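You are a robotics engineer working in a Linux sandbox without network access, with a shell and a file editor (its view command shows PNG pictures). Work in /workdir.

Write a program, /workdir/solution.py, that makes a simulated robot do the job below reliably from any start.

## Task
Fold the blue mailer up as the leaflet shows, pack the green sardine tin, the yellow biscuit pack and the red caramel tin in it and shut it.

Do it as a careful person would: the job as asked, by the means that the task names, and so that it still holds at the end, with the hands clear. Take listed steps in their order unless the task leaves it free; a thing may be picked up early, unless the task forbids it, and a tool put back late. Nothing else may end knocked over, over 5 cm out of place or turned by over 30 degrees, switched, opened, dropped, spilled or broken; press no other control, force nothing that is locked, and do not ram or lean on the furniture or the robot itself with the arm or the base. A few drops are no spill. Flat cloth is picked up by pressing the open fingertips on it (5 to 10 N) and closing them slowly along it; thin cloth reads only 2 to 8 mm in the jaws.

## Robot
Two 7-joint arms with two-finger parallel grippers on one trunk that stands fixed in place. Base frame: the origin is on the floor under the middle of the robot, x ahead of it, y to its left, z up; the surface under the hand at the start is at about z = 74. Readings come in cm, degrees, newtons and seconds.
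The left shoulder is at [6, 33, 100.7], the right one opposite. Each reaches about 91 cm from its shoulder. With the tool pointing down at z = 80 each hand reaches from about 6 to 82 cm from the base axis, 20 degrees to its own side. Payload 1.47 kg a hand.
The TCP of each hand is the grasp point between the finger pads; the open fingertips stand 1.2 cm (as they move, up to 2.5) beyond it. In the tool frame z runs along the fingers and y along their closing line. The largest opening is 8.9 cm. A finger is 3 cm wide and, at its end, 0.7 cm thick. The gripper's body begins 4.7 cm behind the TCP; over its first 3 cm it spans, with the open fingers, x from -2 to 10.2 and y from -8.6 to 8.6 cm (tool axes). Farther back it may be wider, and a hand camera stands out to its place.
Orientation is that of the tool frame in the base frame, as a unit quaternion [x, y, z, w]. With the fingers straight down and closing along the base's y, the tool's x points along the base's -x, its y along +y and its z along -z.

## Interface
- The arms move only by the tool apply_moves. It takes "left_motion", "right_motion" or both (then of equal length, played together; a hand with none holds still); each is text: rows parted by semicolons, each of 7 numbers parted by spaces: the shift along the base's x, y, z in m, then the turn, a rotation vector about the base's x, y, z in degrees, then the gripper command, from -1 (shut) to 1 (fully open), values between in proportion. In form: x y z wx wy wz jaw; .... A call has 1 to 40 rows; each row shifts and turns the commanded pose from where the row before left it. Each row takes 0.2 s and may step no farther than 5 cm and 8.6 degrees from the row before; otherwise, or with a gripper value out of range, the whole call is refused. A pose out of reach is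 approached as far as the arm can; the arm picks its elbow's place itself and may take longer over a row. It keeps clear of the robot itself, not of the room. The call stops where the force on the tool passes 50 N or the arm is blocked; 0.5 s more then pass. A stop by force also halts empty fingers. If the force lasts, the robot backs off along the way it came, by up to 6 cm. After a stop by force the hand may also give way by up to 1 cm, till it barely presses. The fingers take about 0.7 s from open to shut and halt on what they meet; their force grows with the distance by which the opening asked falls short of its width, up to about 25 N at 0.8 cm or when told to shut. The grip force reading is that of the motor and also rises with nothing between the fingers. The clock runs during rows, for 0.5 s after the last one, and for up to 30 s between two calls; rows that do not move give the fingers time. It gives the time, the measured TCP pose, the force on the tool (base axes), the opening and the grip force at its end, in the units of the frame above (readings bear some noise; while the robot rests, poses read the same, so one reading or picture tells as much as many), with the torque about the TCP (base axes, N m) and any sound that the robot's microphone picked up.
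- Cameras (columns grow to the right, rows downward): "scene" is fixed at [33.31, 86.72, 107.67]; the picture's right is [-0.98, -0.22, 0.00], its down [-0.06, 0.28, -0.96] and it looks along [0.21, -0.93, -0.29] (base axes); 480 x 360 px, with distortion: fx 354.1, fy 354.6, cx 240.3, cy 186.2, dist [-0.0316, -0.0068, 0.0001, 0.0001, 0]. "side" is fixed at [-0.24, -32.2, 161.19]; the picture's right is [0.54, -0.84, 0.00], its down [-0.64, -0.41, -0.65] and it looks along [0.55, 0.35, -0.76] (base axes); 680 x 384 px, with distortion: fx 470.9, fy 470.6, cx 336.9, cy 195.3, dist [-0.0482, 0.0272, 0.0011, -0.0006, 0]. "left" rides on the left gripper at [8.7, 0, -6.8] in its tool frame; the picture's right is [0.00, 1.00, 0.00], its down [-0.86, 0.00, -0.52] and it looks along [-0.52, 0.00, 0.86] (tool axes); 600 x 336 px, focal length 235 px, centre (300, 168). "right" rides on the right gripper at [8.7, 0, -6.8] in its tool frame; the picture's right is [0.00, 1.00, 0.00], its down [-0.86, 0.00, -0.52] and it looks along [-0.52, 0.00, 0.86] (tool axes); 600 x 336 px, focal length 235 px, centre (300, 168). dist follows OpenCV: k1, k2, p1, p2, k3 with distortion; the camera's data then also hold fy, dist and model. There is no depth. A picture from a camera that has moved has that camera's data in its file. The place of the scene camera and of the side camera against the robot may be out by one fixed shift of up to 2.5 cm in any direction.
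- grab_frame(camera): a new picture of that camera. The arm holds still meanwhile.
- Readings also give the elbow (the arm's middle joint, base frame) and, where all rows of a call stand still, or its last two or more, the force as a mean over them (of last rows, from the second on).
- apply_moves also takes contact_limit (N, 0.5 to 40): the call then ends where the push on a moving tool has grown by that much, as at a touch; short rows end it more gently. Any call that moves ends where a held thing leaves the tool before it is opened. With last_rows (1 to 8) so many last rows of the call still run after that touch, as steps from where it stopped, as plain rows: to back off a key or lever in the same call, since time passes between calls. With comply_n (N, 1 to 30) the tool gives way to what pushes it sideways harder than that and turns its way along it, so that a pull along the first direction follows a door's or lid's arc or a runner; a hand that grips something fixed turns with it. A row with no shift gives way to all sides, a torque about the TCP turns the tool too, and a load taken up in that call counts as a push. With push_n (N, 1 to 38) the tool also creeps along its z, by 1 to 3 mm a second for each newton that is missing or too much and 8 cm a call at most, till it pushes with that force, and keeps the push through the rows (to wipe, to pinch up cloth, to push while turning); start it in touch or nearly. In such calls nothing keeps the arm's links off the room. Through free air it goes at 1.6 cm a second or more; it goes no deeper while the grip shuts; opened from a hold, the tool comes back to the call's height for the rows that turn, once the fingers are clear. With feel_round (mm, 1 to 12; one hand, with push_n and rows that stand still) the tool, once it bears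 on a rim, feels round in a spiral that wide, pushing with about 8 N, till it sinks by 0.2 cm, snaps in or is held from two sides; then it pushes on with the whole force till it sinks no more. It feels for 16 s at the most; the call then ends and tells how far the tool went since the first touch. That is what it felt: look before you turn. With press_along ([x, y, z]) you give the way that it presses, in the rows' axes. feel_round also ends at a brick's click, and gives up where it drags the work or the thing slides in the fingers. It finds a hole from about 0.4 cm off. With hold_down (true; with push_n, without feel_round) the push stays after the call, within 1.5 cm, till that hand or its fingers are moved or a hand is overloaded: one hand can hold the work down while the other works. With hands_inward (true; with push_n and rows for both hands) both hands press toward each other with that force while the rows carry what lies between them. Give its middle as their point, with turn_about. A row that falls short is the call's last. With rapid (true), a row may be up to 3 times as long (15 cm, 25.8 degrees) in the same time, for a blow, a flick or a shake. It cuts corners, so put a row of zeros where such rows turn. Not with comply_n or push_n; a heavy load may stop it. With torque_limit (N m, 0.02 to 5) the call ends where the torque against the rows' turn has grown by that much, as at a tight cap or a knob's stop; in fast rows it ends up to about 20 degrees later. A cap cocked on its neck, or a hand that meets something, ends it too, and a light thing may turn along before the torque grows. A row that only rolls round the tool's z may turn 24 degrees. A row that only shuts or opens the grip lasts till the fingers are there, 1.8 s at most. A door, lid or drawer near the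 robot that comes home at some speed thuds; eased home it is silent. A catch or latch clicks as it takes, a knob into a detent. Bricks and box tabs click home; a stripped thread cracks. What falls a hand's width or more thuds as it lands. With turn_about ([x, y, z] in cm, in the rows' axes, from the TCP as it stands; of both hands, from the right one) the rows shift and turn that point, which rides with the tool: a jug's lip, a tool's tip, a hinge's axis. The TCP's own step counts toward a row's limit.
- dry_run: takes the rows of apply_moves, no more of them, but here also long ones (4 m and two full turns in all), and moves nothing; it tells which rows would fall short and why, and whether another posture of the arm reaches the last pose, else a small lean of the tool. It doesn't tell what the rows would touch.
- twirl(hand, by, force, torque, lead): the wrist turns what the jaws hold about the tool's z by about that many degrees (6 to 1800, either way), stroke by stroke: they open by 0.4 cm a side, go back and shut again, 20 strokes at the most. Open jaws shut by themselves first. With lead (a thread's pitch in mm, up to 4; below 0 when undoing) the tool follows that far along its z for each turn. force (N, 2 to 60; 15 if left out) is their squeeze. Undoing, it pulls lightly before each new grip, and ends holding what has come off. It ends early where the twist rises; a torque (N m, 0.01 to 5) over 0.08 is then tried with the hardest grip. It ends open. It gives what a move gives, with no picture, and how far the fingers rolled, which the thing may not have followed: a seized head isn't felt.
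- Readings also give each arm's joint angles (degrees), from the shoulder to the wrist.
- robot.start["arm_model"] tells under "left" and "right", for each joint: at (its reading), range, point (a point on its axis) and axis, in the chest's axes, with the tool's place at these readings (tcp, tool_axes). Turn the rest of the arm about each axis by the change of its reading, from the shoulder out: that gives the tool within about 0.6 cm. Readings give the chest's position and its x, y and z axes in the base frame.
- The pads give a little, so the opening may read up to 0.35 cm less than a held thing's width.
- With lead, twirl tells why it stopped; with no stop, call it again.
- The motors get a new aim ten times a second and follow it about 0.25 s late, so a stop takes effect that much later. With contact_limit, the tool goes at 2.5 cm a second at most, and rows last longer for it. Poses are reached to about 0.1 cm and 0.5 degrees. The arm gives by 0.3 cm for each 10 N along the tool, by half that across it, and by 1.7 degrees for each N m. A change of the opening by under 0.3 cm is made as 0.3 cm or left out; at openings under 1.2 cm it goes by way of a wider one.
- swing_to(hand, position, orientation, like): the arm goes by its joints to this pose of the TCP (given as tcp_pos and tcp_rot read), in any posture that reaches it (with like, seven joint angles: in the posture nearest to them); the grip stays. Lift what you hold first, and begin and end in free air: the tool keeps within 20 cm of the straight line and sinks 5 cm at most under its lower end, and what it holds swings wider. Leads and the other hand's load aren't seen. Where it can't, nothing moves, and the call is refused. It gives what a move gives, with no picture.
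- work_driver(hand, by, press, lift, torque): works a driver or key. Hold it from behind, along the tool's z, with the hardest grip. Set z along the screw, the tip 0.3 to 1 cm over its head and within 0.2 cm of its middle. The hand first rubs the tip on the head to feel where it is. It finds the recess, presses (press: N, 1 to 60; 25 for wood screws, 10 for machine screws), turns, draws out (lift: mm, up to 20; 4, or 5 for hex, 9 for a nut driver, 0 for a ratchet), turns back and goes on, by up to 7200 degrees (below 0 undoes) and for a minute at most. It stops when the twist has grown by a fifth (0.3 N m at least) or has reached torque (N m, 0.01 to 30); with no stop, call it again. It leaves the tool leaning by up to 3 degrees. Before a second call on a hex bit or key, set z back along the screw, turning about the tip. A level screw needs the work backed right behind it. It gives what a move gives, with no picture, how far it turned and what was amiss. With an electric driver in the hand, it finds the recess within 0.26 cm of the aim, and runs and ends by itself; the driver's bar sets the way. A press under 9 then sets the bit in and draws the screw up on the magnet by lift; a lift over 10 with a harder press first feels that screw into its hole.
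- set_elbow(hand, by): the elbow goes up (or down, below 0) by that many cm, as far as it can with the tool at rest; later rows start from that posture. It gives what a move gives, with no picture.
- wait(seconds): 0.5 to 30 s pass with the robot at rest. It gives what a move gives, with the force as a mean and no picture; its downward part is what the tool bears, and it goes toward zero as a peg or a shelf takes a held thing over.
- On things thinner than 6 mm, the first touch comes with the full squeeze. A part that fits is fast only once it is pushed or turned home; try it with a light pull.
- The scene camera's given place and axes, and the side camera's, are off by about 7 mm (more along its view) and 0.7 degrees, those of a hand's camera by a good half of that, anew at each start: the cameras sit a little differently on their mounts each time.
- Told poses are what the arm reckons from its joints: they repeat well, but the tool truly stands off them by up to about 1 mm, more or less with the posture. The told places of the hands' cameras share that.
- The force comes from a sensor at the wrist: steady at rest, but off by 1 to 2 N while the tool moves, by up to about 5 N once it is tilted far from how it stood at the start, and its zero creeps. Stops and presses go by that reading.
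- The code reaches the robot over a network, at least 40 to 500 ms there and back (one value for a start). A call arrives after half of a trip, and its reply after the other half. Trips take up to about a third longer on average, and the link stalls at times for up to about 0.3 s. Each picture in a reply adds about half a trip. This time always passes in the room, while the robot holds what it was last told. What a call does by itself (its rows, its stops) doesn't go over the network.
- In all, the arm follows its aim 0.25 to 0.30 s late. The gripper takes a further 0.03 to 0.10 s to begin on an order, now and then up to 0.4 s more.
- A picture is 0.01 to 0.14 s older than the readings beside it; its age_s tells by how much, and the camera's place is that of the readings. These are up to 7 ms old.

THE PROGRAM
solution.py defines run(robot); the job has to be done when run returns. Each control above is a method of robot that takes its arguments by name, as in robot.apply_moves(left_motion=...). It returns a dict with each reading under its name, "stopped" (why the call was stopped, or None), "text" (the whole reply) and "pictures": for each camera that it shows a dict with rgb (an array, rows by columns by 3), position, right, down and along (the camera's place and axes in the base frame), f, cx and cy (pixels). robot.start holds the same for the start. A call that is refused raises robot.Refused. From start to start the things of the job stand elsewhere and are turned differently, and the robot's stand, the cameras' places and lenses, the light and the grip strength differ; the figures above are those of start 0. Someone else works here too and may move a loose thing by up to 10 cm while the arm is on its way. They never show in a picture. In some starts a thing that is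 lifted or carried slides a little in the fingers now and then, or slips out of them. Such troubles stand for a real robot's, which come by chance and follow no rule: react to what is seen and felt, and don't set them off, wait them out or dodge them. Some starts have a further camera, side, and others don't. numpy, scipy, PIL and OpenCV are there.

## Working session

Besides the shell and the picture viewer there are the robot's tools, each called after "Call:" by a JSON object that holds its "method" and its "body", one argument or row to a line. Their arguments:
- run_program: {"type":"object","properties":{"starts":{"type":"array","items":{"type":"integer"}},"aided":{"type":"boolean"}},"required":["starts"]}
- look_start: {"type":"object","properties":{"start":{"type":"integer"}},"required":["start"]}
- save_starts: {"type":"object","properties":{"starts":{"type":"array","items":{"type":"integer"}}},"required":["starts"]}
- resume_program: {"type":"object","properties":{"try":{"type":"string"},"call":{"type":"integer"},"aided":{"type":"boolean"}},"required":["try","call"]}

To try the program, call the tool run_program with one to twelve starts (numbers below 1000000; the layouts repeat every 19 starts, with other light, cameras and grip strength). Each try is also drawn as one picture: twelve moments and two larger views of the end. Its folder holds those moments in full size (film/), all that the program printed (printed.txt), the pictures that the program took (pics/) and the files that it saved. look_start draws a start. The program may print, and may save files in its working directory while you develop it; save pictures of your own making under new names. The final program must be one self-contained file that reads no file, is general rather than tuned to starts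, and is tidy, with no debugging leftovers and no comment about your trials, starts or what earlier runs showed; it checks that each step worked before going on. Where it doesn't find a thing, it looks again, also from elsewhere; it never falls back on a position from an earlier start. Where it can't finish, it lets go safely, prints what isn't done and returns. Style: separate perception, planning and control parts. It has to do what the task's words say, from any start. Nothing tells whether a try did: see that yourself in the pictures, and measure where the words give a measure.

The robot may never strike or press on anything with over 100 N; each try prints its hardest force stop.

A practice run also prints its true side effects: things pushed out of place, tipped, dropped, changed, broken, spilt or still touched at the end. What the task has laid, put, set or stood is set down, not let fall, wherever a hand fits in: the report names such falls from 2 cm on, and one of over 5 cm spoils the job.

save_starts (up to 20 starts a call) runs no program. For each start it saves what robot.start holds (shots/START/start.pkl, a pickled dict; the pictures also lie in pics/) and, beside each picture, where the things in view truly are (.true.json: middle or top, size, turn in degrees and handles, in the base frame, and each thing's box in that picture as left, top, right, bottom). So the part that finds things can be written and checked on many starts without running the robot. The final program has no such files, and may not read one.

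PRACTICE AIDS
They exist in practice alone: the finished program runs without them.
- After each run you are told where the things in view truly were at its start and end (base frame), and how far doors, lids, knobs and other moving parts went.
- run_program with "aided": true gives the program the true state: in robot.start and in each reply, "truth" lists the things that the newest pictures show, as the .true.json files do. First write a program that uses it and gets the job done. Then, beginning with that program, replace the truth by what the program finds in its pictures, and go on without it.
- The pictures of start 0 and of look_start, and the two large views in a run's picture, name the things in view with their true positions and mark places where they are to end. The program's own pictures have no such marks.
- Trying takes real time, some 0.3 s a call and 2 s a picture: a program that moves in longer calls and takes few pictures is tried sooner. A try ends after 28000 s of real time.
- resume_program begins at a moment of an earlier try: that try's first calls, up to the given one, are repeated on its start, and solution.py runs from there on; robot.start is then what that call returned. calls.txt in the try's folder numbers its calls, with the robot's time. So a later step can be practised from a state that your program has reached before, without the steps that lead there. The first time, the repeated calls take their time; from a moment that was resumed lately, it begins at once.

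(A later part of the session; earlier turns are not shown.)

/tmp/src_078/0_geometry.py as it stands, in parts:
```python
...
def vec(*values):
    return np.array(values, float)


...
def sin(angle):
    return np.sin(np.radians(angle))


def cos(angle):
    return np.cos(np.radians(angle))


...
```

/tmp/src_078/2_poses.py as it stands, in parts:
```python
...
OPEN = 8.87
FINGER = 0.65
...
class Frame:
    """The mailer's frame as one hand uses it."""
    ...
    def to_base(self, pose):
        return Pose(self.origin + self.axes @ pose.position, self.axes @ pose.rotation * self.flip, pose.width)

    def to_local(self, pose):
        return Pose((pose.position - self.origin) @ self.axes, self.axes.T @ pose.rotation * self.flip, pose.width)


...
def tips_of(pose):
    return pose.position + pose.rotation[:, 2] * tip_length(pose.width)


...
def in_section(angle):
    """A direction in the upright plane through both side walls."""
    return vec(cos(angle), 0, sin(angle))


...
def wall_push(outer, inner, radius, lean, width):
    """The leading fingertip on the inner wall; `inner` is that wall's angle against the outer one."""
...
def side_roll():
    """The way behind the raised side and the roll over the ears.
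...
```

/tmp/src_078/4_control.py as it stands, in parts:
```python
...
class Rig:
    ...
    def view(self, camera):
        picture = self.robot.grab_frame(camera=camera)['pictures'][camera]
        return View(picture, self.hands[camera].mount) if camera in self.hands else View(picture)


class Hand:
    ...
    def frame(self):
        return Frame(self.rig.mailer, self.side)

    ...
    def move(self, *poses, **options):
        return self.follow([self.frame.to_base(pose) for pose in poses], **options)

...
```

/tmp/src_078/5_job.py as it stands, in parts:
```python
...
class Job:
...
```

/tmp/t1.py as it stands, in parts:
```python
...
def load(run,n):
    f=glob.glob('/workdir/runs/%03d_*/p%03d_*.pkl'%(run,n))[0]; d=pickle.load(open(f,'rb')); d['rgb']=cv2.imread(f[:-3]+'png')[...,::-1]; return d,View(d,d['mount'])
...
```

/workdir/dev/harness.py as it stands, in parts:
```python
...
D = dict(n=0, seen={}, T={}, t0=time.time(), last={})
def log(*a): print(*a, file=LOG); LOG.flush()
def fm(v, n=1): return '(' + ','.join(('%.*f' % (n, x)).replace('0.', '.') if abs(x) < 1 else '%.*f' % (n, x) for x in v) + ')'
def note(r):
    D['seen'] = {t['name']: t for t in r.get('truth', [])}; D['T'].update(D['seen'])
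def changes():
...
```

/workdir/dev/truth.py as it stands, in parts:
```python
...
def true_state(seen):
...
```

```bash
cd /workdir; ls runs | tail -8; ls runs/080*; cat runs/080*/log.txt | cut -c1-200 | head -40; sed -n 228,242p runs/078_start107/calls.txt | cut -c1-200; cat dev/truth.py
```

```text
078_start106
078_start107
078_start108
078_start109
079_start103
079_start105
079_start107
080_start107
calls.txt
film
film.png
log.txt
p224_scene.pkl
p224_scene.png
p226_scene.pkl
p226_scene.png
p227_left.pkl
p227_left.png
p229_scene.pkl
p229_scene.png
p230_left.pkl
p230_left.png
p232_scene.pkl
p232_scene.png
p233_left.pkl
p233_left.png
p235_scene.pkl
p235_scene.png
p236_left.pkl
p236_left.png
p238_scene.pkl
p238_scene.png
p239_left.pkl
p239_left.png
p241_scene.pkl
p241_scene.png
p242_left.pkl
p242_left.png
p244_scene.pkl
p244_scene.png
p245_left.pkl
p245_left.png
p247_scene.pkl
p247_scene.png
p248_left.pkl
p248_left.png
p250_scene.pkl
p250_scene.png
p251_left.pkl
p251_left.png
p253_scene.pkl
p253_scene.png
p254_left.pkl
p254_left.png
p256_scene.pkl
p256_scene.png
p257_left.pkl
p257_left.png
p259_scene.pkl
p259_scene.png
p260_left.pkl
p260_left.png
p262_scene.pkl
p262_scene.png
p263_left.pkl
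p263_left.png
pics
printed.txt
solution.py
err (.21,.14,.00) 0.016133564069676254 (11.73,.03,11.71) (11.72,-.00,11.66) 8.88 lfe=88 lbe=87 lo=56 lt=6 li=22 rfe=90 rbe=90 ro=90 rt=87 ri=93 box(44.2,30.3,74.1) y-99 t0
#225  l:(10.7,.0,10.6) f(1,-0,1) r:f(2,-1,10) | lo=62 
   a 50 aim (10.66,-.00,10.55) 8.87
#228  l:(10.7,.1,10.0) f(6,-3,10) r:f(2,-1,10) | lt=8 li=23 
   a 60 aim (10.19,-.00,9.57) 8.87
#231  l:(10.5,.3,9.9) f(12,-6,21) r:f(4,-1,11) | lt=10 
   a 70 aim (9.30,-.00,8.79) 8.87
#234  l:(10.9,.5,9.3) f(19,-5,28) r:f(5,-1,10) | lo=54 lt=15 li=27 box(44.3,30.0,74.1) y-99 t0 
   a 80 aim (9.20,-.00,7.79) 8.87
#236 pic | lo=58 lt=17 li=31
#237  l:(10.9,.5,8.4) f(19,-5,26) r:f(6,-1,11) | lo=52 lt=37 li=20 
   a 90 aim (9.16,-.00,6.88) 8.62
#238 pic | lt=47 li=11
#239 pic | lt=50 li=8
#240  l:(9.2,.3,6.9) f(1,2,4) w8.00 r:f(6,-1,11) | lbe=88 lo=76 lt=86 li=18 
   a 100 aim (9.11,-.00,6.48) 7.65
#241 pic | li=20
#243  l:(9.0,.1,6.3) f(1,1,4) w6.92 r:f(6,-1,10) | lo=84 li=24 
   a 110 aim (8.99,-.00,6.02) 6.61
#246  l:(8.9,.1,5.9) f(0,1,4) w5.84 r:f(5,-1,10) | lo=89 lt=90 
   a 120 aim (8.93,-.00,5.58) 5.51
#249  l:(9.3,.1,5.6) f(5,-2,8) w5.04 r:f(5,-1,10) | lfe=90 lt=96 li=31 
   a 130 aim (9.05,-.00,5.17) 4.61
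#252  l:(9.8,.2,5.4) f(8,-3,12) w4.44 r:f(5,-1,10) | lt=99 li=41 
   a 140 aim (9.35,-.00,4.84) 3.92
#255  l:(10.2,.2,5.1) f(10,-0,9) w4.04 r:f(6,-1,11) | li=56 
   a 150 aim (9.67,-.00,4.47) 3.2
#258  l:(10.4,.2,4.9) f(7,-1,9) w3.88 r:f(6,-1,11) | li=62 
   a 160 aim (10.03,-.00,4.34) 2.42
#261  l:(10.4,.2,4.9) f(-0,-2,10) w3.84 r:f(6,-1,11) |  
   a 170 aim (10.37,-.00,4.35) 1.68
228 592.8 s apply_moves
229 597.6 s apply_moves
230 599.5 s apply_moves
231 601.2 s apply_moves
232 604.6 s swing_to
233 604.9 s grab_frame
234 607.6 s swing_to
235 611.3 s apply_moves
236 617.0 s apply_moves
237 622.2 s apply_moves
238 622.5 s grab_frame
239 625.0 s apply_moves
240 627.2 s apply_moves
241 629.9 s apply_moves
242 632.0 s apply_moves
NAMES = {'front wall': 'front', 'back wall': 'back', 'lid': 'lid', 'tuck flap': 'tuck'}
for _s in SIDES:
    NAMES.update({f'{_s} {k}': f'{_s} {k}' for k in ('front ear', 'back ear', 'outer wall', 'wall top', 'inner wall')})
    NAMES[f'{_s} lid wing'] = f'{_s} wing'
SHORT = {'front': 'F', 'back': 'B', 'lid': 'L', 'tuck': 'T'}
for _s in SIDES:
    SHORT.update({f'{_s} {k}': _s[0] + v for k, v in (('front ear', 'fe'), ('back ear', 'be'), ('outer wall', 'o'), ('wall top', 't'), ('inner wall', 'i'), ('wing', 'w'))})
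def true_state(seen):
    st = {v: seen['blue mailer ' + k]['now'] for k, v in NAMES.items() if 'blue mailer ' + k in seen}
    P, Q = [], []
    for n, q in (('back wall', (0, 6.65)), ('front wall', (0, -6.65)), ('right outer wall', (10.82, 0)), ('left outer wall', (-10.82, 0))):
        if 'blue mailer ' + n in seen: P.append(seen['blue mailer ' + n]['pivot'][:2]); Q.append(q)
    m = seen.get('blue mailer')
    if m: P.append(m['centre'][:2]); Q.append((0, 0))
    if not P: return st
    p = np.array(P) @ [1, 1j]; q = np.array(Q) @ [1, 1j]
    e = ((p - p.mean()) * np.conj(q - q.mean())).sum()
    for n, sg in (('back wall', 1), ('front wall', -1), ('right outer wall', 1j), ('left outer wall', -1j)):
        if 'blue mailer ' + n in seen: e += 30 * sg * (np.array(seen['blue mailer ' + n]['axis'][:2]) @ [1, 1j])
    if m: e += 30 * np.exp(1j * np.radians(m['yaw']))
    e /= abs(e); o = p.mean() - e * q.mean()
    st.update(x=o.real, y=o.imag, z=74.0, yaw=np.degrees(np.angle(e)))
    return st
def overlay(shape, state, view, scale=2, img=None):
    if img is None: img = cv2.resize(np.uint8(255 * (view.rgb / 255) ** .7)[..., ::-1], None, fx=scale, fy=scale, interpolation=cv2.INTER_CUBIC)
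    m = cv2.resize(silhouette(shape, state, view) * 255, None, fx=scale, fy=scale)
    cv2.drawContours(img, cv2.findContours(np.uint8(m > 127), cv2.RETR_LIST, cv2.CHAIN_APPROX_NONE)[0], -1, (255, 255, 255), 1)
    c = Contour(shape, state, view, 4)
    if len(c.chosen):
        for p, r in zip(c.found, c.misses(*shape.frames(state))):
            cv2.circle(img, tuple(np.int32((p + .5) * scale)), 2, (0, 255, 0) if abs(r) < 1.5 else (0, 0, 255), -1)
    return img
```

```bash
cd /workdir; cat > dev/extra.py <<'EOF'
def run(robot):
    note(robot.start)
    try:
        job = Job(robot); rig = job.rig; rig.mailer = pickle.load(open('/workdir/dev/state_078_start107.pkl', 'rb'))
        hand = job.left; entry, roll = side_roll(); hand.base_aim = hand.frame.to_base(entry[-1])
        rig.view('scene')
        def experiment():
            for k, p in enumerate(roll[:9]):
                hand.move(p, step=1.3); log('   a', 10 + 10 * k, 'aim', fm(tips_of(p), 2), round(p.width, 2)); rig.view('scene'); rig.view('left'); rig.view('right')
        experiment()
    except Exception: log(traceback.format_exc()[-1500:]); print(traceback.format_exc()[-500:])
EOF
./B none 079_start107 lock_left_side
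```

```text
runs/079_start107
==== lock_left_side at #223 t=587 real=1339
```

Call:
{"method": "resume_program", "body": {
  "try": "078_start107",
  "call": 235,
  "aided": true
}}

```text
start 107: the program ran to its end; ended at 638 s after 37 calls; force stops 0; side effects: gift mailer right side is still touched; gift mailer right inner is still touched; gift mailer left inner is still touched; picture: runs/081_start107/film.png
truly, at the start (base frame, cm): blue mailer middle [49.9, 24.8, 74.1], turned -59.0 degrees; green sardine tin middle [48.9, -27.6, 76.0], turned -6.0 degrees; blue mailer inside top [50.3, 25.0, 74.3], turned -59.0 degrees; yellow biscuit pack middle [50.0, -18.2, 76.0], turned -6.0 degrees; red caramel tin middle [51.0, -9.0, 76.0], turned -6.0 degrees; goods board middle [50.0, -17.7, 74.5], turned -6.0 degrees; blue mailer back wall middle [58.8, 30.2, 74.1], turned to -0.0 degrees (shut 90.0, open 0.0); blue mailer front wall middle [41.0, 19.5, 74.1], turned to 0.0 degrees (shut 90.0, open 0.0); blue mailer left outer wall middle [42.4, 37.3, 74.1], turned to 0.0 degrees (shut 90.0, open 0.0); blue mailer left back ear middle [51.7, 41.7, 74.1], turned to 0.0 degrees (shut 90.0, open 0.0); blue mailer left front ear middle [34.1, 31.1, 74.1], turned to -0.0 degrees (shut 90.0, open 0.0); blue mailer left wall top middle [40.3, 40.8, 74.1], turned to 0.0 degrees (shut 90.0, open 0.0); blue mailer right outer wall middle [57.5, 12.3, 74.1], turned to 0.0 degrees (shut 90.0, open 0.0); blue mailer right back ear middle [65.7, 18.5, 74.1], turned to 0.0 degrees (shut 90.0, open 0.0); blue mailer right front ear middle [48.1, 7.9, 74.1], turned to -0.0 degrees (shut 90.0, open 0.0); blue mailer left inner wall middle [38.2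, 44.3, 74.1], turned to 0.0 degrees (shut 90.0, open 0.0)
truly, at the end (base frame, cm): blue mailer middle [44.2, 30.3, 74.1], turned -99.0 degrees; green sardine tin middle [48.9, -27.6, 76.0], turned -6.0 degrees; blue mailer inside top [44.6, 30.2, 74.3], turned -99.0 degrees; yellow biscuit pack middle [50.0, -18.2, 76.0], turned -6.0 degrees; red caramel tin middle [51.0, -9.0, 76.0], turned -6.0 degrees; blue mailer right wall top middle [42.7, 19.9, 81.7], turned to 87.4 degrees (shut 90.0, open 0.0); blue mailer right front ear middle [39.1, 20.4, 77.7], turned to 89.6 degrees (shut 90.0, open 0.0); blue mailer right inner wall middle [42.7, 20.2, 78.0], turned to 93.0 degrees (shut 90.0, open 0.0); blue mailer right outer wall middle [42.6, 19.5, 77.9], turned to 89.7 degrees (shut 90.0, open 0.0); blue mailer left inner wall middle [45.5, 38.8, 85.2], turned to 30.4 degrees (shut 90.0, open 0.0); blue mailer left wall top middle [45.9, 41.1, 82.0], turned to 10.3 degrees (shut 90.0, open 0.0); blue mailer right back ear middle [46.3, 19.3, 77.8], turned to 89.6 degrees (shut 90.0, open 0.0); blue mailer left lid wing middle [53.1, 41.6, 88.2], turned to -1.1 degrees (shut 90.0, open 0.0); blue mailer left outer wall middle [45.8, 41.1, 77.9], turned to 88.3 degrees (shut 90.0, open 0.0); blue mailer left back ear middle [49.4, 40.1, 77.8], turned to 89.5 degrees (shut 90.0, open 0.0); blue mailer left front ear middle [42.2, 41.2, 77.7], turned to 89.5 degrees (shut 90.0, open 0.0)
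truly, parts that move: blue mailer back wall turns from 90 (shut) to 0 (open) degrees: -0 at the start, -0 to 89.4 on the way, 88.8 at the end; blue mailer front wall turns from 90 (shut) to 0 (open) degrees: 0 at the start, 0 to 136.8 on the way, 90.8 at the end; blue mailer left outer wall turns from 90 (shut) to 0 (open) degrees: 0 at the start, 0 to 88.4 on the way, 88.3 at the end; blue mailer left back ear turns from 90 (shut) to 0 (open) degrees: 0 at the start, -5.1 to 149.2 on the way, 89.5 at the end; blue mailer left front ear turns from 90 (shut) to 0 (open) degrees: -0 at the start, -4.2 to 153.1 on the way, 89.5 at the end; blue mailer left wall top turns from 90 (shut) to 0 (open) degrees: 0 at the start, 0 to 15.4 on the way, 10.3 at the end; blue mailer right outer wall turns from 90 (shut) to 0 (open) degrees: 0 at the start, 0 to 90.4 on the way, 89.7 at the end; blue mailer right back ear turns from 90 (shut) to 0 (open) degrees: 0 at the start, -5.1 to 146.6 on the way, 89.6 at the end
```

```bash
cd /workdir; cat runs/081*/log.txt | cut -c1-200 | head -50; ./V 078_start107 223 240 | head -5; ls runs/078_start107 | head; cat runs/078_start107/printed.txt
```

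```text
#224 pic | F=91 B=89 lo=30 lt=4 li=18 rfe=90 rbe=90 ro=90 rt=87 ri=93 box(44.2,30.3,74.1) y-98 t0
#225  l:(25.1,.0,4.4) f(-0,-0,-0) w0.00 r:f(2,-2,11) |  
   a 10 aim (25.02,-.00,4.43) 0.0
#229  l:(24.1,.0,6.7) f(0,-0,-0) w0.00 r:f(2,-1,10) |  
   a 20 aim (24.04,-.00,6.72) 0.0
#233  l:(22.7,.0,8.8) f(0,0,-0) w0.00 r:f(2,-1,10) | lo=34 
   a 30 aim (22.66,-.00,8.81) 0.0
#237  l:(20.7,.1,10.8) f(0,0,-0) w0.00 r:f(2,-1,10) | lo=44 
   a 40 aim (20.60,-.00,10.83) 0.0
#241  l:(18.8,.0,12.2) f(0,1,-1) w1.00 r:f(2,-1,10) | lo=54 
   a 50 aim (18.64,-.00,12.20) 0.99
#245  l:(16.9,.0,12.9) f(0,1,-1) w2.96 r:f(2,-1,10) | lo=64 lt=6 li=22 
   a 60 aim (16.90,-.00,12.87) 2.96
#249  l:(15.1,-.0,13.0) f(0,0,-0) w4.96 r:f(2,-1,10) | lo=70 lt=8 li=26 
   a 70 aim (15.03,-.00,12.96) 4.93
#253  l:(13.2,.0,12.5) f(0,0,-0) w6.88 r:f(2,-2,10) | lbe=89 lo=78 lt=10 li=30 
   a 80 aim (13.16,-.00,12.47) 6.9
#257  l:(11.8,.1,11.7) f(1,-0,0) r:f(2,-1,10) | lfe=90 lo=88 
   a 90 aim (11.72,-.00,11.66) 8.87
calls.txt
film
film.png
pics
printed.txt
solution.py
Setback: could not lock the left wall.
Setback: the mailer cannot be made out.
Setback: the mailer cannot be made out.
Setback: the mailer cannot be made out.
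Not done: lock left side, place for packing, pack sardine tin, pack biscuit pack, pack caramel tin, fold lid flaps, shut lidawk: fatal: cannot open file `/workdir/runs/078_start107/log.txt' for reading: No such file or directory
```

```bash
cd /workdir; cat > dev/extra.py <<'EOF'
def run(robot):
    note(robot.start)
    try:
        job = Job(robot); rig = job.rig; rig.mailer = pickle.load(open('/workdir/dev/state_078_start107.pkl', 'rb'))
        hand = job.left; entry, roll = side_roll(); hand.base_aim = hand.frame.to_base(entry[-1])
        def experiment():
            rows = hand.rows([hand.frame.to_base(p) for p in roll[:9]], 1.3, 0); log(len(rows), [round(r.width, 1) for r in rows])
            hand.move(*roll[:6], step=1.3); rig.view('scene'); rig.view('left')
            hand.move(*roll[6:9], step=1.3); rig.view('scene'); rig.view('left')
        experiment()
    except Exception: log(traceback.format_exc()[-1500:]); print(traceback.format_exc()[-500:])
EOF
./B none 079_start107 lock_left_side
```

```text
runs/079_start107
==== lock_left_side at #223 t=587 real=1339
```

Call:
{"method": "resume_program", "body": {
  "try": "078_start107",
  "call": 235,
  "aided": true
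}}

```text
start 107: the program ran to its end; ended at 620 s after 6 calls; force stops 0; side effects: gift mailer right side is still touched; gift mailer right inner is still touched; gift mailer left inner is still touched; picture: runs/082_start107/film.png
truly, at the start (base frame, cm): blue mailer middle [49.9, 24.8, 74.1], turned -59.0 degrees; green sardine tin middle [48.9, -27.6, 76.0], turned -6.0 degrees; blue mailer inside top [50.3, 25.0, 74.3], turned -59.0 degrees; yellow biscuit pack middle [50.0, -18.2, 76.0], turned -6.0 degrees; red caramel tin middle [51.0, -9.0, 76.0], turned -6.0 degrees; goods board middle [50.0, -17.7, 74.5], turned -6.0 degrees; blue mailer back wall middle [58.8, 30.2, 74.1], turned to -0.0 degrees (shut 90.0, open 0.0); blue mailer front wall middle [41.0, 19.5, 74.1], turned to 0.0 degrees (shut 90.0, open 0.0); blue mailer left outer wall middle [42.4, 37.3, 74.1], turned to 0.0 degrees (shut 90.0, open 0.0); blue mailer left back ear middle [51.7, 41.7, 74.1], turned to 0.0 degrees (shut 90.0, open 0.0); blue mailer left front ear middle [34.1, 31.1, 74.1], turned to -0.0 degrees (shut 90.0, open 0.0); blue mailer left wall top middle [40.3, 40.8, 74.1], turned to 0.0 degrees (shut 90.0, open 0.0); blue mailer right outer wall middle [57.5, 12.3, 74.1], turned to 0.0 degrees (shut 90.0, open 0.0); blue mailer right back ear middle [65.7, 18.5, 74.1], turned to 0.0 degrees (shut 90.0, open 0.0); blue mailer right front ear middle [48.1, 7.9, 74.1], turned to -0.0 degrees (shut 90.0, open 0.0); blue mailer left inner wall middle [38.2, 44.3, 74.1], turned to 0.0 degrees (shut 90.0, open 0.0)
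truly, at the end (base frame, cm): blue mailer middle [44.2, 30.3, 74.1], turned -99.0 degrees; green sardine tin middle [48.9, -27.6, 76.0], turned -6.0 degrees; blue mailer inside top [44.6, 30.2, 74.3], turned -99.0 degrees; yellow biscuit pack middle [50.0, -18.2, 76.0], turned -6.0 degrees; red caramel tin middle [51.0, -9.0, 76.0], turned -6.0 degrees; blue mailer right wall top middle [42.6, 19.9, 81.7], turned to 87.4 degrees (shut 90.0, open 0.0); blue mailer right front ear middle [39.1, 20.4, 77.7], turned to 89.6 degrees (shut 90.0, open 0.0); blue mailer right inner wall middle [42.7, 20.2, 78.0], turned to 93.0 degrees (shut 90.0, open 0.0); blue mailer right outer wall middle [42.6, 19.5, 77.9], turned to 89.7 degrees (shut 90.0, open 0.0); blue mailer left inner wall middle [45.5, 39.0, 85.1], turned to 33.4 degrees (shut 90.0, open 0.0); blue mailer left wall top middle [45.9, 41.4, 82.0], turned to 11.7 degrees (shut 90.0, open 0.0); blue mailer right back ear middle [46.3, 19.3, 77.8], turned to 89.6 degrees (shut 90.0, open 0.0); blue mailer left lid wing middle [53.1, 41.6, 88.2], turned to -1.1 degrees (shut 90.0, open 0.0); blue mailer left outer wall middle [45.9, 41.2, 77.9], turned to 86.1 degrees (shut 90.0, open 0.0); blue mailer left back ear middle [49.4, 40.1, 77.8], turned to 89.3 degrees (shut 90.0, open 0.0); blue mailer left front ear middle [42.2, 41.2, 77.7], turned to 89.4 degrees (shut 90.0, open 0.0)
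truly, parts that move: blue mailer back wall turns from 90 (shut) to 0 (open) degrees: -0 at the start, -0 to 88.8 on the way, 88.8 at the end; blue mailer front wall turns from 90 (shut) to 0 (open) degrees: 0 at the start, 0 to 91 on the way, 90.9 at the end; blue mailer left outer wall turns from 90 (shut) to 0 (open) degrees: 0 at the start, 0 to 86.1 on the way, 86.1 at the end; blue mailer left back ear turns from 90 (shut) to 0 (open) degrees: 0 at the start, 0 to 89.3 on the way, 89.3 at the end; blue mailer left front ear turns from 90 (shut) to 0 (open) degrees: -0 at the start, -0 to 89.4 on the way, 89.4 at the end; blue mailer left wall top turns from 90 (shut) to 0 (open) degrees: 0 at the start, 0 to 12 on the way, 11.7 at the end; blue mailer right outer wall turns from 90 (shut) to 0 (open) degrees: 0 at the start, 0 to 89.8 on the way, 89.7 at the end; blue mailer right back ear turns from 90 (shut) to 0 (open) degrees: 0 at the start, 0 to 89.6 on the way, 89.6 at the end
```

```bash
cd /workdir; cat runs/082*/log.txt | cut -c1-200 | head -50
```

```text
20 [np.float64(0.0), np.float64(0.0), np.float64(0.0), np.float64(0.0), np.float64(0.0), np.float64(0.0), np.float64(0.0), np.float64(0.0), np.float64(0.0), np.float64(0.0), np.float64(1.0), np.float6
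#224  l:(16.9,.0,13.0) f(0,0,-1) w2.96 r:f(3,-1,11) | F=91 lo=64 lt=6 li=22 rfe=90 rbe=90 ro=90 rt=87 ri=93 box(44.2,30.3,74.2) y-99 t0 
#225 pic | lbe=88
#227  l:(11.8,.1,11.7) f(0,0,1) r:f(2,-2,10) | lfe=89 lbe=89 lo=86 lt=12 li=34 
```

```bash
cd /workdir; sed -n 240,262p runs/078_start105/calls.txt | tr '\n' ';'; cat > dev/extra.py <<'EOF'
def run(robot):
    note(robot.start)
    try:
        job = Job(robot); rig = job.rig; rig.mailer = pickle.load(open('/workdir/dev/state_078_start105.pkl', 'rb'))
        hand = job.left; entry, roll = side_roll(); hand.base_aim = hand.frame.to_base(entry[-1])
        def experiment():
            log(changes())
            hand.move(*roll[:9], step=1.3)
            hand.move(*roll[9:], step=0.6); rig.view('scene'); rig.view('left')
        experiment()
    except Exception: log(traceback.format_exc()[-1500:]); print(traceback.format_exc()[-500:])
EOF
./B none 079_start105 lock_left_side; for r in runs/077_* runs/079_*; do echo -n "$(basename $r) "; grep -E "lock_side" $r/log.txt | grep -E "\((11\.[5-9]|12\.[0-2]|10\.[0-9]),-?[0-9.]*,(11\.[0-9]|4\.[0-9])\)" | grep -oE "[lr][oti]=[0-9]+|^#" | tr '\n' ' '; echo; done
```

```text
240 559.9 s apply_moves;241 564.5 s apply_moves;242 566.1 s apply_moves;243 567.5 s apply_moves;244 570.7 s swing_to;245 570.8 s grab_frame;246 573.1 s swing_to;247 576.0 s apply_moves;248 580.7 s apply_moves;249 585.2 s apply_moves;250 586.9 s apply_moves;251 588.3 s apply_moves;252 590.1 s apply_moves;253 592.1 s apply_moves;254 595.4 s swing_to;255 596.9 s apply_moves;256 598.7 s apply_moves;257 601.1 s apply_moves;258 606.5 s swing_to;259 606.5 s grab_frame;260 606.6 s grab_frame;261 609.2 s swing_to;262 609.3 s grab_frame;runs/079_start105
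==== lock_left_side at #238 t=550 real=1284
077_start39 # ro=89 rt=8 ri=31 # lo=84 lt=12 li=36 # lo=90 lt=20 li=137 
077_start40 # lo=26 ro=90 rt=7 ri=30 # rt=22 ri=136 # lo=85 lt=9 li=39 # lo=90 lt=18 li=138 
077_start41 # ro=88 rt=8 ri=33 # lo=28 rt=46 ri=127 # lo=87 lt=8 li=35 # lo=90 lt=17 li=138 
077_start42 # lo=28 ro=90 rt=7 ri=32 # rt=33 ri=131 # rt=50 ri=126 # lo=88 lt=11 li=30 # lo=90 lt=22 li=136 
077_start43 # ro=88 rt=8 ri=32 # ro=90 rt=22 ri=136 # lo=89 lt=11 li=30 # lt=22 li=136 
077_start44 # ro=88 rt=10 ri=31 # lo=86 lt=9 li=37 # lo=90 lt=22 li=136 
077_start45 # ro=87 rt=8 ri=35 # ro=90 rt=18 ri=138 # lo=84 lt=9 li=38 # lo=90 lt=19 li=138 
077_start46 # lo=17 ro=88 rt=8 ri=34 # lo=89 lt=11 li=28 # lt=24 li=135 
077_start47 # ro=89 rt=8 ri=33 # rt=17 ri=138 # lo=88 lt=8 li=34 # lo=90 lt=22 li=136 
077_start48 # ro=87 rt=11 ri=33 # ro=90 rt=21 ri=136 # lo=87 lt=11 li=33 # lo=90 lt=23 li=136 
079_start103 # ro=89 rt=10 ri=31 # ro=90 rt=21 ri=137 # lo=88 lt=8 li=34 # lo=90 lt=20 li=137 
079_start105 # ro=88 rt=8 ri=34 # ro=90 rt=17 ri=138 # lo=88 lt=11 li=31 # lo=90 lt=23 li=136 
079_start107 # ro=88 rt=8 ri=34 # ro=90 rt=18 ri=138 # lo=89 lt=8 li=33 # lt=15 li=139 
```

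Call:
{"method": "resume_program", "body": {
  "try": "078_start105",
  "call": 247,
  "aided": true
}}

```text
start 105: the program ran to its end; ended at 585 s after 4 calls; force stops 0; side effects: gift mailer right side is still touched; gift mailer right inner is still touched; gift mailer left side is still touched; gift mailer left inner is still touched; picture: runs/083_start105/film.png
truly, at the start (base frame, cm): blue mailer middle [42.2, 24.0, 74.1], turned -114.0 degrees; green sardine tin middle [36.0, -12.2, 76.0], turned 176.0 degrees; blue mailer inside top [42.5, 23.8, 74.3], turned -114.0 degrees; yellow biscuit pack middle [35.3, -21.6, 76.0], turned 176.0 degrees; red caramel tin middle [34.6, -30.9, 76.0], turned 176.0 degrees; goods board middle [35.3, -22.1, 74.5], turned 176.0 degrees; blue mailer right back ear middle [46.0, 7.4, 74.1], turned to 0.0 degrees (shut 90.0, open 0.0); blue mailer right outer wall middle [36.1, 10.7, 74.1], turned to 0.0 degrees (shut 90.0, open 0.0); blue mailer back wall middle [51.6, 19.7, 74.1], turned to -0.0 degrees (shut 90.0, open 0.0); blue mailer right wall top middle [34.5, 6.9, 74.1], turned to 0.0 degrees (shut 90.0, open 0.0); blue mailer right inner wall middle [32.8, 3.3, 74.1], turned to 0.0 degrees (shut 90.0, open 0.0); blue mailer right lid wing middle [55.9, 4.0, 74.1], turned to 0.0 degrees (shut 90.0, open 0.0); blue mailer right front ear middle [27.2, 15.9, 74.1], turned to -0.0 degrees (shut 90.0, open 0.0); blue mailer front wall middle [32.7, 28.2, 74.1], turned to 0.0 degrees (shut 90.0, open 0.0); blue mailer lid middle [61.0, 15.5, 74.1], turned to 0.0 degrees (shut 90.0, open 0.0); blue mailer left back ear middle [57.1, 32.1, 74.1], turned to 0.0 degrees (shut 90.0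, open 0.0)
truly, at the end (base frame, cm): blue mailer middle [44.1, 30.4, 74.1], turned -99.0 degrees; green sardine tin middle [36.0, -12.2, 76.0], turned 176.0 degrees; blue mailer inside top [44.5, 30.3, 74.3], turned -99.0 degrees; yellow biscuit pack middle [35.3, -21.6, 76.0], turned 176.0 degrees; red caramel tin middle [34.6, -30.9, 76.0], turned 176.0 degrees; blue mailer left wall top middle [45.8, 40.9, 82.0], turned to 19.7 degrees (shut 90.0, open 0.0); blue mailer left inner wall middle [45.6, 39.4, 78.9], turned to 137.2 degrees (shut 90.0, open 0.0); blue mailer right wall top middle [42.5, 20.0, 81.7], turned to 79.1 degrees (shut 90.0, open 0.0); blue mailer right front ear middle [39.0, 20.5, 77.7], turned to 89.6 degrees (shut 90.0, open 0.0); blue mailer left outer wall middle [45.9, 41.0, 77.9], turned to 90.4 degrees (shut 90.0, open 0.0); blue mailer right inner wall middle [42.5, 20.3, 78.1], turned to 101.1 degrees (shut 90.0, open 0.0); blue mailer right outer wall middle [42.4, 19.6, 77.9], turned to 89.8 degrees (shut 90.0, open 0.0); blue mailer left back ear middle [49.5, 40.1, 77.9], turned to 90.1 degrees (shut 90.0, open 0.0); blue mailer left front ear middle [42.3, 41.3, 77.7], turned to 90.1 degrees (shut 90.0, open 0.0); blue mailer right back ear middle [46.2, 19.4, 77.9], turned to 89.6 degrees (shut 90.0, open 0.0); blue mailer left lid wing middle [53.3, 41.6, 88.2], turned to -0.9 degrees (shut 90.0, open 0.0)
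truly, parts that move: blue mailer right back ear turns from 90 (shut) to 0 (open) degrees: 0 at the start, -4.9 to 149.1 on the way, 89.6 at the end; blue mailer right outer wall turns from 90 (shut) to 0 (open) degrees: 0 at the start, 0 to 90.4 on the way, 89.8 at the end; blue mailer back wall turns from 90 (shut) to 0 (open) degrees: -0 at the start, -0 to 88.4 on the way, 88 at the end; blue mailer right wall top turns from 90 (shut) to 0 (open) degrees: 0 at the start, -1.2 to 80.5 on the way, 79.1 at the end; blue mailer right inner wall turns from 90 (shut) to 0 (open) degrees: 0 at the start, 0 to 138.2 on the way, 101.1 at the end; blue mailer right lid wing turns from 90 (shut) to 0 (open) degrees: 0 at the start, 0 to 0 on the way, -0 at the end; blue mailer right front ear turns from 90 (shut) to 0 (open) degrees: -0 at the start, -5.6 to 150.5 on the way, 89.6 at the end; blue mailer front wall turns from 90 (shut) to 0 (open) degrees: 0 at the start, 0 to 137.7 on the way, 90.8 at the end
```

```bash
cd /workdir; cat runs/083*/log.txt | cut -c1-200 | head -50
```

```text
F=91 B=88 lo=27 li=20 rfe=90 rbe=90 ro=90 rt=79 ri=101 box(44.1,30.2,74.1) y-99 t0
#239  l:(11.7,-.0,11.8) f(1,1,1) r:f(2,-1,10) | lfe=89 lbe=89 lo=84 lt=10 li=40 
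#240  l:(10.0,-.0,4.4) f(-6,-0,3) w2.13 r:f(-1,-1,8) | lo=90 lt=19 li=138 
```

```bash
cd /workdir; cat > dev/extra.py <<'EOF'
def contact(hand):
    st = true_state(D['T']); s = hand.side; o, t, i = (st[f'{s} {k}'] for k in ('outer wall', 'wall top', 'inner wall'))
    p = Frame(st, s).to_local(hand.base_pose); y = p.rotation[:, 1] * np.sign(-p.rotation[0, 1])
    crease = vec(10.82, 0, .15) + 7.51 * in_section(o) + .69 * in_section(o + t)
    out = []
    for back in (0, FINGER):
        d = tips_of(p) + y * (p.width / 2 + back) - crease; out += [d @ in_section(o + t + i), d @ in_section(o + t + i - 90)]
    return 'o%.0f t%.0f i%.0f r,off %s f%s' % (o, t, i, fm(out, 2), fm(hand.force, 0))
def side_roll2():
    roll = [wall_push(a, np.interp(a, (30, 80), (20, 38)), 5.3, 20, np.interp(a, (20, 55), (0, OPEN))) for a in range(10, 91, 10)]
    for a in range(50, 171, 10):
        radius, lean = np.interp(a, (50, 90, 150, 170), (5.4, 5.1, 4.4, 3.9)), np.interp(a, (90, 140), (20, 0))
        width = (1 + radius * sin(a) + np.interp(a, (70, 90, 125), (5, 1.8, 0))) / cos(lean)
        roll.append(wall_push(np.interp(a, (90, 100), (91, 90)), a, radius, lean, min(OPEN, width)))
    return side_roll()[0], roll
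def run(robot):
    note(robot.start)
    try:
        job = Job(robot); rig = job.rig; rig.mailer = pickle.load(open('/workdir/dev/state_078_start105.pkl', 'rb'))
        hand = job.left; entry, roll = VARIANT(); hand.base_aim = hand.frame.to_base(entry[-1])
        def experiment():
            hand.move(*roll[:9], step=1.3); rig.view('scene'); log('E first', contact(hand))
            for k, p in enumerate(roll[9:]):
                hand.move(p, step=0.6); rig.view('scene'); log('E', 50 + 10 * k, contact(hand))
        experiment()
    except Exception: log(traceback.format_exc()[-1500:]); print(traceback.format_exc()[-500:])
VARIANT = side_roll
EOF
./B none 079_start105 lock_left_side
```

```text
runs/079_start105
==== lock_left_side at #238 t=550 real=1284
```

Call:
{"method": "resume_program", "body": {
  "try": "078_start105",
  "call": 247,
  "aided": true
}}

```text
start 105: the program ran to its end; ended at 595 s after 28 calls; force stops 0; side effects: gift mailer right side is still touched; gift mailer right inner is still touched; gift mailer left side is still touched; gift mailer left inner is still touched; picture: runs/084_start105/film.png
truly, at the start (base frame, cm): blue mailer middle [42.2, 24.0, 74.1], turned -114.0 degrees; green sardine tin middle [36.0, -12.2, 76.0], turned 176.0 degrees; blue mailer inside top [42.5, 23.8, 74.3], turned -114.0 degrees; yellow biscuit pack middle [35.3, -21.6, 76.0], turned 176.0 degrees; red caramel tin middle [34.6, -30.9, 76.0], turned 176.0 degrees; goods board middle [35.3, -22.1, 74.5], turned 176.0 degrees; blue mailer right back ear middle [46.0, 7.4, 74.1], turned to 0.0 degrees (shut 90.0, open 0.0); blue mailer right outer wall middle [36.1, 10.7, 74.1], turned to 0.0 degrees (shut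 90.0, open 0.0); blue mailer back wall middle [51.6, 19.7, 74.1], turned to -0.0 degrees (shut 90.0, open 0.0); blue mailer right wall top middle [34.5, 6.9, 74.1], turned to 0.0 degrees (shut 90.0, open 0.0); blue mailer right inner wall middle [32.8, 3.3, 74.1], turned to 0.0 degrees (shut 90.0, open 0.0); blue mailer right lid wing middle [55.9, 4.0, 74.1], turned to 0.0 degrees (shut 90.0, open 0.0); blue mailer right front ear middle [27.2, 15.9, 74.1], turned to -0.0 degrees (shut 90.0, open 0.0); blue mailer front wall middle [32.7, 28.2, 74.1], turned to 0.0 degrees (shut 90.0, open 0.0); blue mailer lid middle [61.0, 15.5, 74.1], turned to 0.0 degrees (shut 90.0, open 0.0); blue mailer left back ear middle [57.1, 32.1, 74.1], turned to 0.0 degrees (shut 90.0, open 0.0)
truly, at the end (base frame, cm): blue mailer middle [44.2, 30.4, 74.1], turned -99.0 degrees; green sardine tin middle [36.0, -12.2, 76.0], turned 176.0 degrees; blue mailer inside top [44.6, 30.4, 74.3], turned -99.0 degrees; yellow biscuit pack middle [35.3, -21.6, 76.0], turned 176.0 degrees; red caramel tin middle [34.6, -30.9, 76.0], turned 176.0 degrees; blue mailer left wall top middle [45.8, 41.0, 82.0], turned to 18.2 degrees (shut 90.0, open 0.0); blue mailer left inner wall middle [45.6, 39.4, 78.9], turned to 137.9 degrees (shut 90.0, open 0.0); blue mailer right wall top middle [42.5, 20.0, 81.7], turned to 79.1 degrees (shut 90.0, open 0.0); blue mailer right front ear middle [39.0, 20.6, 77.7], turned to 89.6 degrees (shut 90.0, open 0.0); blue mailer left outer wall middle [45.9, 41.1, 77.9], turned to 90.4 degrees (shut 90.0, open 0.0); blue mailer right inner wall middle [42.6, 20.4, 78.1], turned to 101.1 degrees (shut 90.0, open 0.0); blue mailer right outer wall middle [42.5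, 19.7, 77.9], turned to 89.8 degrees (shut 90.0, open 0.0); blue mailer left front ear middle [42.3, 41.3, 77.7], turned to 90.1 degrees (shut 90.0, open 0.0); blue mailer left back ear middle [49.5, 40.2, 77.9], turned to 90.1 degrees (shut 90.0, open 0.0); blue mailer right back ear middle [46.2, 19.5, 77.9], turned to 89.6 degrees (shut 90.0, open 0.0); blue mailer left lid wing middle [53.3, 41.7, 88.2], turned to -0.9 degrees (shut 90.0, open 0.0)
truly, parts that move: blue mailer right back ear turns from 90 (shut) to 0 (open) degrees: 0 at the start, 0 to 89.6 on the way, 89.6 at the end; blue mailer right outer wall turns from 90 (shut) to 0 (open) degrees: 0 at the start, 0 to 90 on the way, 89.8 at the end; blue mailer back wall turns from 90 (shut) to 0 (open) degrees: -0 at the start, -0 to 88 on the way, 88 at the end; blue mailer right wall top turns from 90 (shut) to 0 (open) degrees: 0 at the start, 0 to 79.1 on the way, 79.1 at the end; blue mailer right inner wall turns from 90 (shut) to 0 (open) degrees: 0 at the start, 0 to 101.1 on the way, 101.1 at the end; blue mailer right lid wing turns from 90 (shut) to 0 (open) degrees: 0 at the start, 0 to 0 on the way, -0 at the end; blue mailer right front ear turns from 90 (shut) to 0 (open) degrees: -0 at the start, -0 to 89.6 on the way, 89.6 at the end; blue mailer front wall turns from 90 (shut) to 0 (open) degrees: 0 at the start, 0 to 91 on the way, 91 at the end
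```

```bash
cd /workdir; grep -E "^E|Error" runs/084*/log.txt | cut -c1-200; sed -i 's/^VARIANT = side_roll$/VARIANT = side_roll2/' dev/extra.py; ./B none 079_start105 lock_left_side
```

```text
E first o84 t10 i40 r,off (6.41,.43,6.99,.13) f(1,1,1)
E 50 o90 t10 i40 r,off (5.57,.34,6.18,.13) f(1,0,1)
E 60 o90 t13 i48 r,off (5.37,.27,6.01,.17) f(-0,0,2)
E 70 o90 t15 i55 r,off (5.81,.07,6.46,.07) f(1,0,1)
E 80 o90 t15 i65 r,off (5.62,.12,6.26,.23) f(1,1,1)
E 90 o90 t15 i74 r,off (5.55,.11,6.17,.31) f(0,1,2)
E 100 o88 t13 i86 r,off (5.58,.05,6.18,.31) f(-0,-0,1)
E 110 o87 t13 i97 r,off (5.59,.03,6.16,.34) f(-0,-0,1)
E 120 o85 t12 i106 r,off (5.62,.04,6.17,.38) f(0,0,2)
E 130 o86 t11 i116 r,off (5.37,.02,5.89,.41) f(-0,-0,2)
E 140 o88 t10 i126 r,off (4.97,-.01,5.45,.44) f(-1,-0,2)
E 150 o89 t9 i134 r,off (4.67,-.01,5.06,.51) f(-2,1,2)
E 160 o90 t11 i140 r,off (4.45,-.02,4.75,.55) f(-3,-0,2)
E 170 o90 t18 i138 r,off (4.26,-.04,4.52,.56) f(-6,0,2)
runs/079_start105
==== lock_left_side at #238 t=550 real=1284
```

Call:
{"method": "resume_program", "body": {
  "try": "078_start105",
  "call": 247,
  "aided": true
}}

```text
start 105: the program ran to its end; ended at 596 s after 28 calls; force stops 0; side effects: gift mailer right side is still touched; gift mailer right inner is still touched; gift mailer left side is still touched; gift mailer left inner is still touched; picture: runs/085_start105/film.png
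truly, at the start (base frame, cm): blue mailer middle [42.2, 24.0, 74.1], turned -114.0 degrees; green sardine tin middle [36.0, -12.2, 76.0], turned 176.0 degrees; blue mailer inside top [42.5, 23.8, 74.3], turned -114.0 degrees; yellow biscuit pack middle [35.3, -21.6, 76.0], turned 176.0 degrees; red caramel tin middle [34.6, -30.9, 76.0], turned 176.0 degrees; goods board middle [35.3, -22.1, 74.5], turned 176.0 degrees; blue mailer right back ear middle [46.0, 7.4, 74.1], turned to 0.0 degrees (shut 90.0, open 0.0); blue mailer right outer wall middle [36.1, 10.7, 74.1], turned to 0.0 degrees (shut 90.0, open 0.0); blue mailer back wall middle [51.6, 19.7, 74.1], turned to -0.0 degrees (shut 90.0, open 0.0); blue mailer right wall top middle [34.5, 6.9, 74.1], turned to 0.0 degrees (shut 90.0, open 0.0); blue mailer right inner wall middle [32.8, 3.3, 74.1], turned to 0.0 degrees (shut 90.0, open 0.0); blue mailer right lid wing middle [55.9, 4.0, 74.1], turned to 0.0 degrees (shut 90.0, open 0.0); blue mailer right front ear middle [27.2, 15.9, 74.1], turned to -0.0 degrees (shut 90.0, open 0.0); blue mailer front wall middle [32.7, 28.2, 74.1], turned to 0.0 degrees (shut 90.0, open 0.0); blue mailer lid middle [61.0, 15.5, 74.1], turned to 0.0 degrees (shut 90.0, open 0.0); blue mailer left back ear middle [57.1, 32.1, 74.1], turned to 0.0 degrees (shut 90.0, open 0.0)
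truly, at the end (base frame, cm): blue mailer middle [44.1, 30.5, 74.1], turned -99.0 degrees; green sardine tin middle [36.0, -12.2, 76.0], turned 176.0 degrees; blue mailer inside top [44.5, 30.4, 74.3], turned -99.0 degrees; yellow biscuit pack middle [35.3, -21.6, 76.0], turned 176.0 degrees; red caramel tin middle [34.6, -30.9, 76.0], turned 176.0 degrees; blue mailer left wall top middle [45.8, 41.0, 82.0], turned to 20.9 degrees (shut 90.0, open 0.0); blue mailer left inner wall middle [45.5, 39.5, 78.9], turned to 136.6 degrees (shut 90.0, open 0.0); blue mailer right wall top middle [42.5, 20.1, 81.7], turned to 79.1 degrees (shut 90.0, open 0.0); blue mailer right front ear middle [39.0, 20.6, 77.7], turned to 89.6 degrees (shut 90.0, open 0.0); blue mailer left outer wall middle [45.8, 41.1, 77.9], turned to 90.4 degrees (shut 90.0, open 0.0); blue mailer right inner wall middle [42.5, 20.4, 78.1], turned to 101.1 degrees (shut 90.0, open 0.0); blue mailer right outer wall middle [42.4, 19.8, 77.9], turned to 89.8 degrees (shut 90.0, open 0.0); blue mailer left back ear middle [49.5, 40.2, 77.9], turned to 90.1 degrees (shut 90.0, open 0.0); blue mailer left front ear middle [42.2, 41.4, 77.7], turned to 90.1 degrees (shut 90.0, open 0.0); blue mailer right back ear middle [46.2, 19.5, 77.9], turned to 89.6 degrees (shut 90.0, open 0.0); blue mailer left lid wing middle [53.3, 41.7, 88.2], turned to -0.9 degrees (shut 90.0, open 0.0)
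truly, parts that move: blue mailer right back ear turns from 90 (shut) to 0 (open) degrees: 0 at the start, 0 to 89.6 on the way, 89.6 at the end; blue mailer right outer wall turns from 90 (shut) to 0 (open) degrees: 0 at the start, 0 to 90 on the way, 89.8 at the end; blue mailer back wall turns from 90 (shut) to 0 (open) degrees: -0 at the start, -0 to 88 on the way, 88 at the end; blue mailer right wall top turns from 90 (shut) to 0 (open) degrees: 0 at the start, 0 to 79.1 on the way, 79.1 at the end; blue mailer right inner wall turns from 90 (shut) to 0 (open) degrees: 0 at the start, 0 to 101.1 on the way, 101.1 at the end; blue mailer right lid wing turns from 90 (shut) to 0 (open) degrees: 0 at the start, 0 to 0 on the way, -0 at the end; blue mailer right front ear turns from 90 (shut) to 0 (open) degrees: -0 at the start, -0 to 89.6 on the way, 89.6 at the end; blue mailer front wall turns from 90 (shut) to 0 (open) degrees: 0 at the start, 0 to 91 on the way, 91 at the end
```

```bash
cd /workdir; grep -E "^E|Error" runs/085*/log.txt | cut -c1-200
```

```text
E first o90 t6 i31 r,off (4.75,.49,5.30,.15) f(1,0,0)
E 50 o90 t10 i39 r,off (4.82,.30,5.43,.07) f(1,0,0)
E 60 o90 t13 i46 r,off (4.74,.25,5.38,.14) f(1,0,1)
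E 70 o90 t16 i52 r,off (5.34,.02,5.99,.01) f(2,1,1)
E 80 o90 t16 i63 r,off (5.25,.07,5.89,.17) f(1,0,2)
E 90 o90 t16 i73 r,off (5.15,.11,5.76,.32) f(1,1,2)
E 100 o90 t16 i82 r,off (5.04,.08,5.64,.34) f(-1,-0,1)
E 110 o89 t15 i93 r,off (5.06,.04,5.63,.35) f(-0,-0,1)
E 120 o88 t14 i103 r,off (5.07,.02,5.61,.38) f(0,0,1)
E 130 o86 t14 i112 r,off (5.16,.01,5.68,.41) f(-0,0,2)
E 140 o87 t13 i122 r,off (4.94,.02,5.42,.46) f(-1,-0,2)
E 150 o89 t13 i132 r,off (4.61,.01,4.99,.53) f(-2,1,1)
E 160 o90 t13 i140 r,off (4.37,.01,4.66,.59) f(-3,-0,2)
E 170 o90 t21 i137 r,off (4.21,-.03,4.45,.57) f(-6,0,0)
```

```bash
cd /workdir; cat dev/env.py dev/edit.py; ls runs/078_start107/pics | grep png | tail -32 | tr '\n' ' '; sed -n 238,330p runs/078_start107/calls.txt | awk '{printf "%s:%s ", $1, substr($4,1,5)}'; cat runs/078_start107/pics/$(ls runs/078_start107/pics | grep json | tail -1)
```

```text
import sys, glob, time
sys.path.insert(0,'/workdir/dev')
for _f in sorted(glob.glob('/workdir/src/*.py'))+['/workdir/dev/truth.py','/workdir/dev/data.py']:
    exec(compile(open(_f).read(),_f,'exec'))
np.set_printoptions(precision=2,suppress=True,linewidth=200)
import re
def sub(f, a, b):
    s = open(f).read(); assert s.count(a) == 1, (f, a, s.count(a)); open(f, 'w').write(s.replace(a, b))
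def cut(f, a, b, new):
    """replace from the start of a up to (not including) b; b None = end"""
    s = open(f).read(); assert s.count(a) == 1, (f, a, s.count(a)); i = s.index(a); j = len(s) if b is None else s.index(b, i)
    open(f, 'w').write(s[:i] + new + s[j:])
G, P, O, N, C, J = ['/workdir/src/' + n for n in ('0_geometry.py', '1_perception.py', '2_poses.py', '3_planning.py', '4_control.py', '5_job.py')]
029_left.png 042_left.png 052_right.png 070_right.png 082_right.png 093_left.png 110_left.png 132_left.png 146_right.png 160_right.png 175_right.png 181_right.png 195_left.png 209_left.png 224_left.png 229_left.png 240_right.png 246_right.png 276_left.png 282_left.png 315_left.png 316_right.png 317_scene.png 322_left.png 323_right.png 324_scene.png 326_left.png 328_left.png 330_left.png 332_left.png 337_left.png 338_right.png 238:grab_ 239:apply 240:apply 241:apply 242:apply 243:apply 244:apply 245:apply 246:apply 247:apply 248:apply 249:apply 250:apply 251:apply 252:apply 253:apply 254:apply 255:apply 256:apply 257:apply 258:apply 259:apply 260:apply 261:apply 262:apply 263:apply 264:swing 265:apply 266:apply 267:apply 268:swing 269:grab_ 270:grab_ 271:grab_ 272:apply 273:swing 274:apply 275:swing 276:grab_ 277:grab_ 278:grab_ 279:swing 280:grab_ 281:swing 282:grab_ 283:swing 284:grab_ 285:swing 286:grab_ 287:apply 288:swing 289:apply 290:swing 291:grab_ 292:grab_ 293:apply 294:swing 295:apply 296:swing {"position": [38.14, -8.62, 107.95], "right": [-1.0, -0.0017, -0.0036], "down": [-0.0033, 0.8563, 0.5163], "along": [0.0022, 0.5164, -0.8563], "f": 235.1, "cx": 300.0, "cy": 168.0, "age_s": 0.092}
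```

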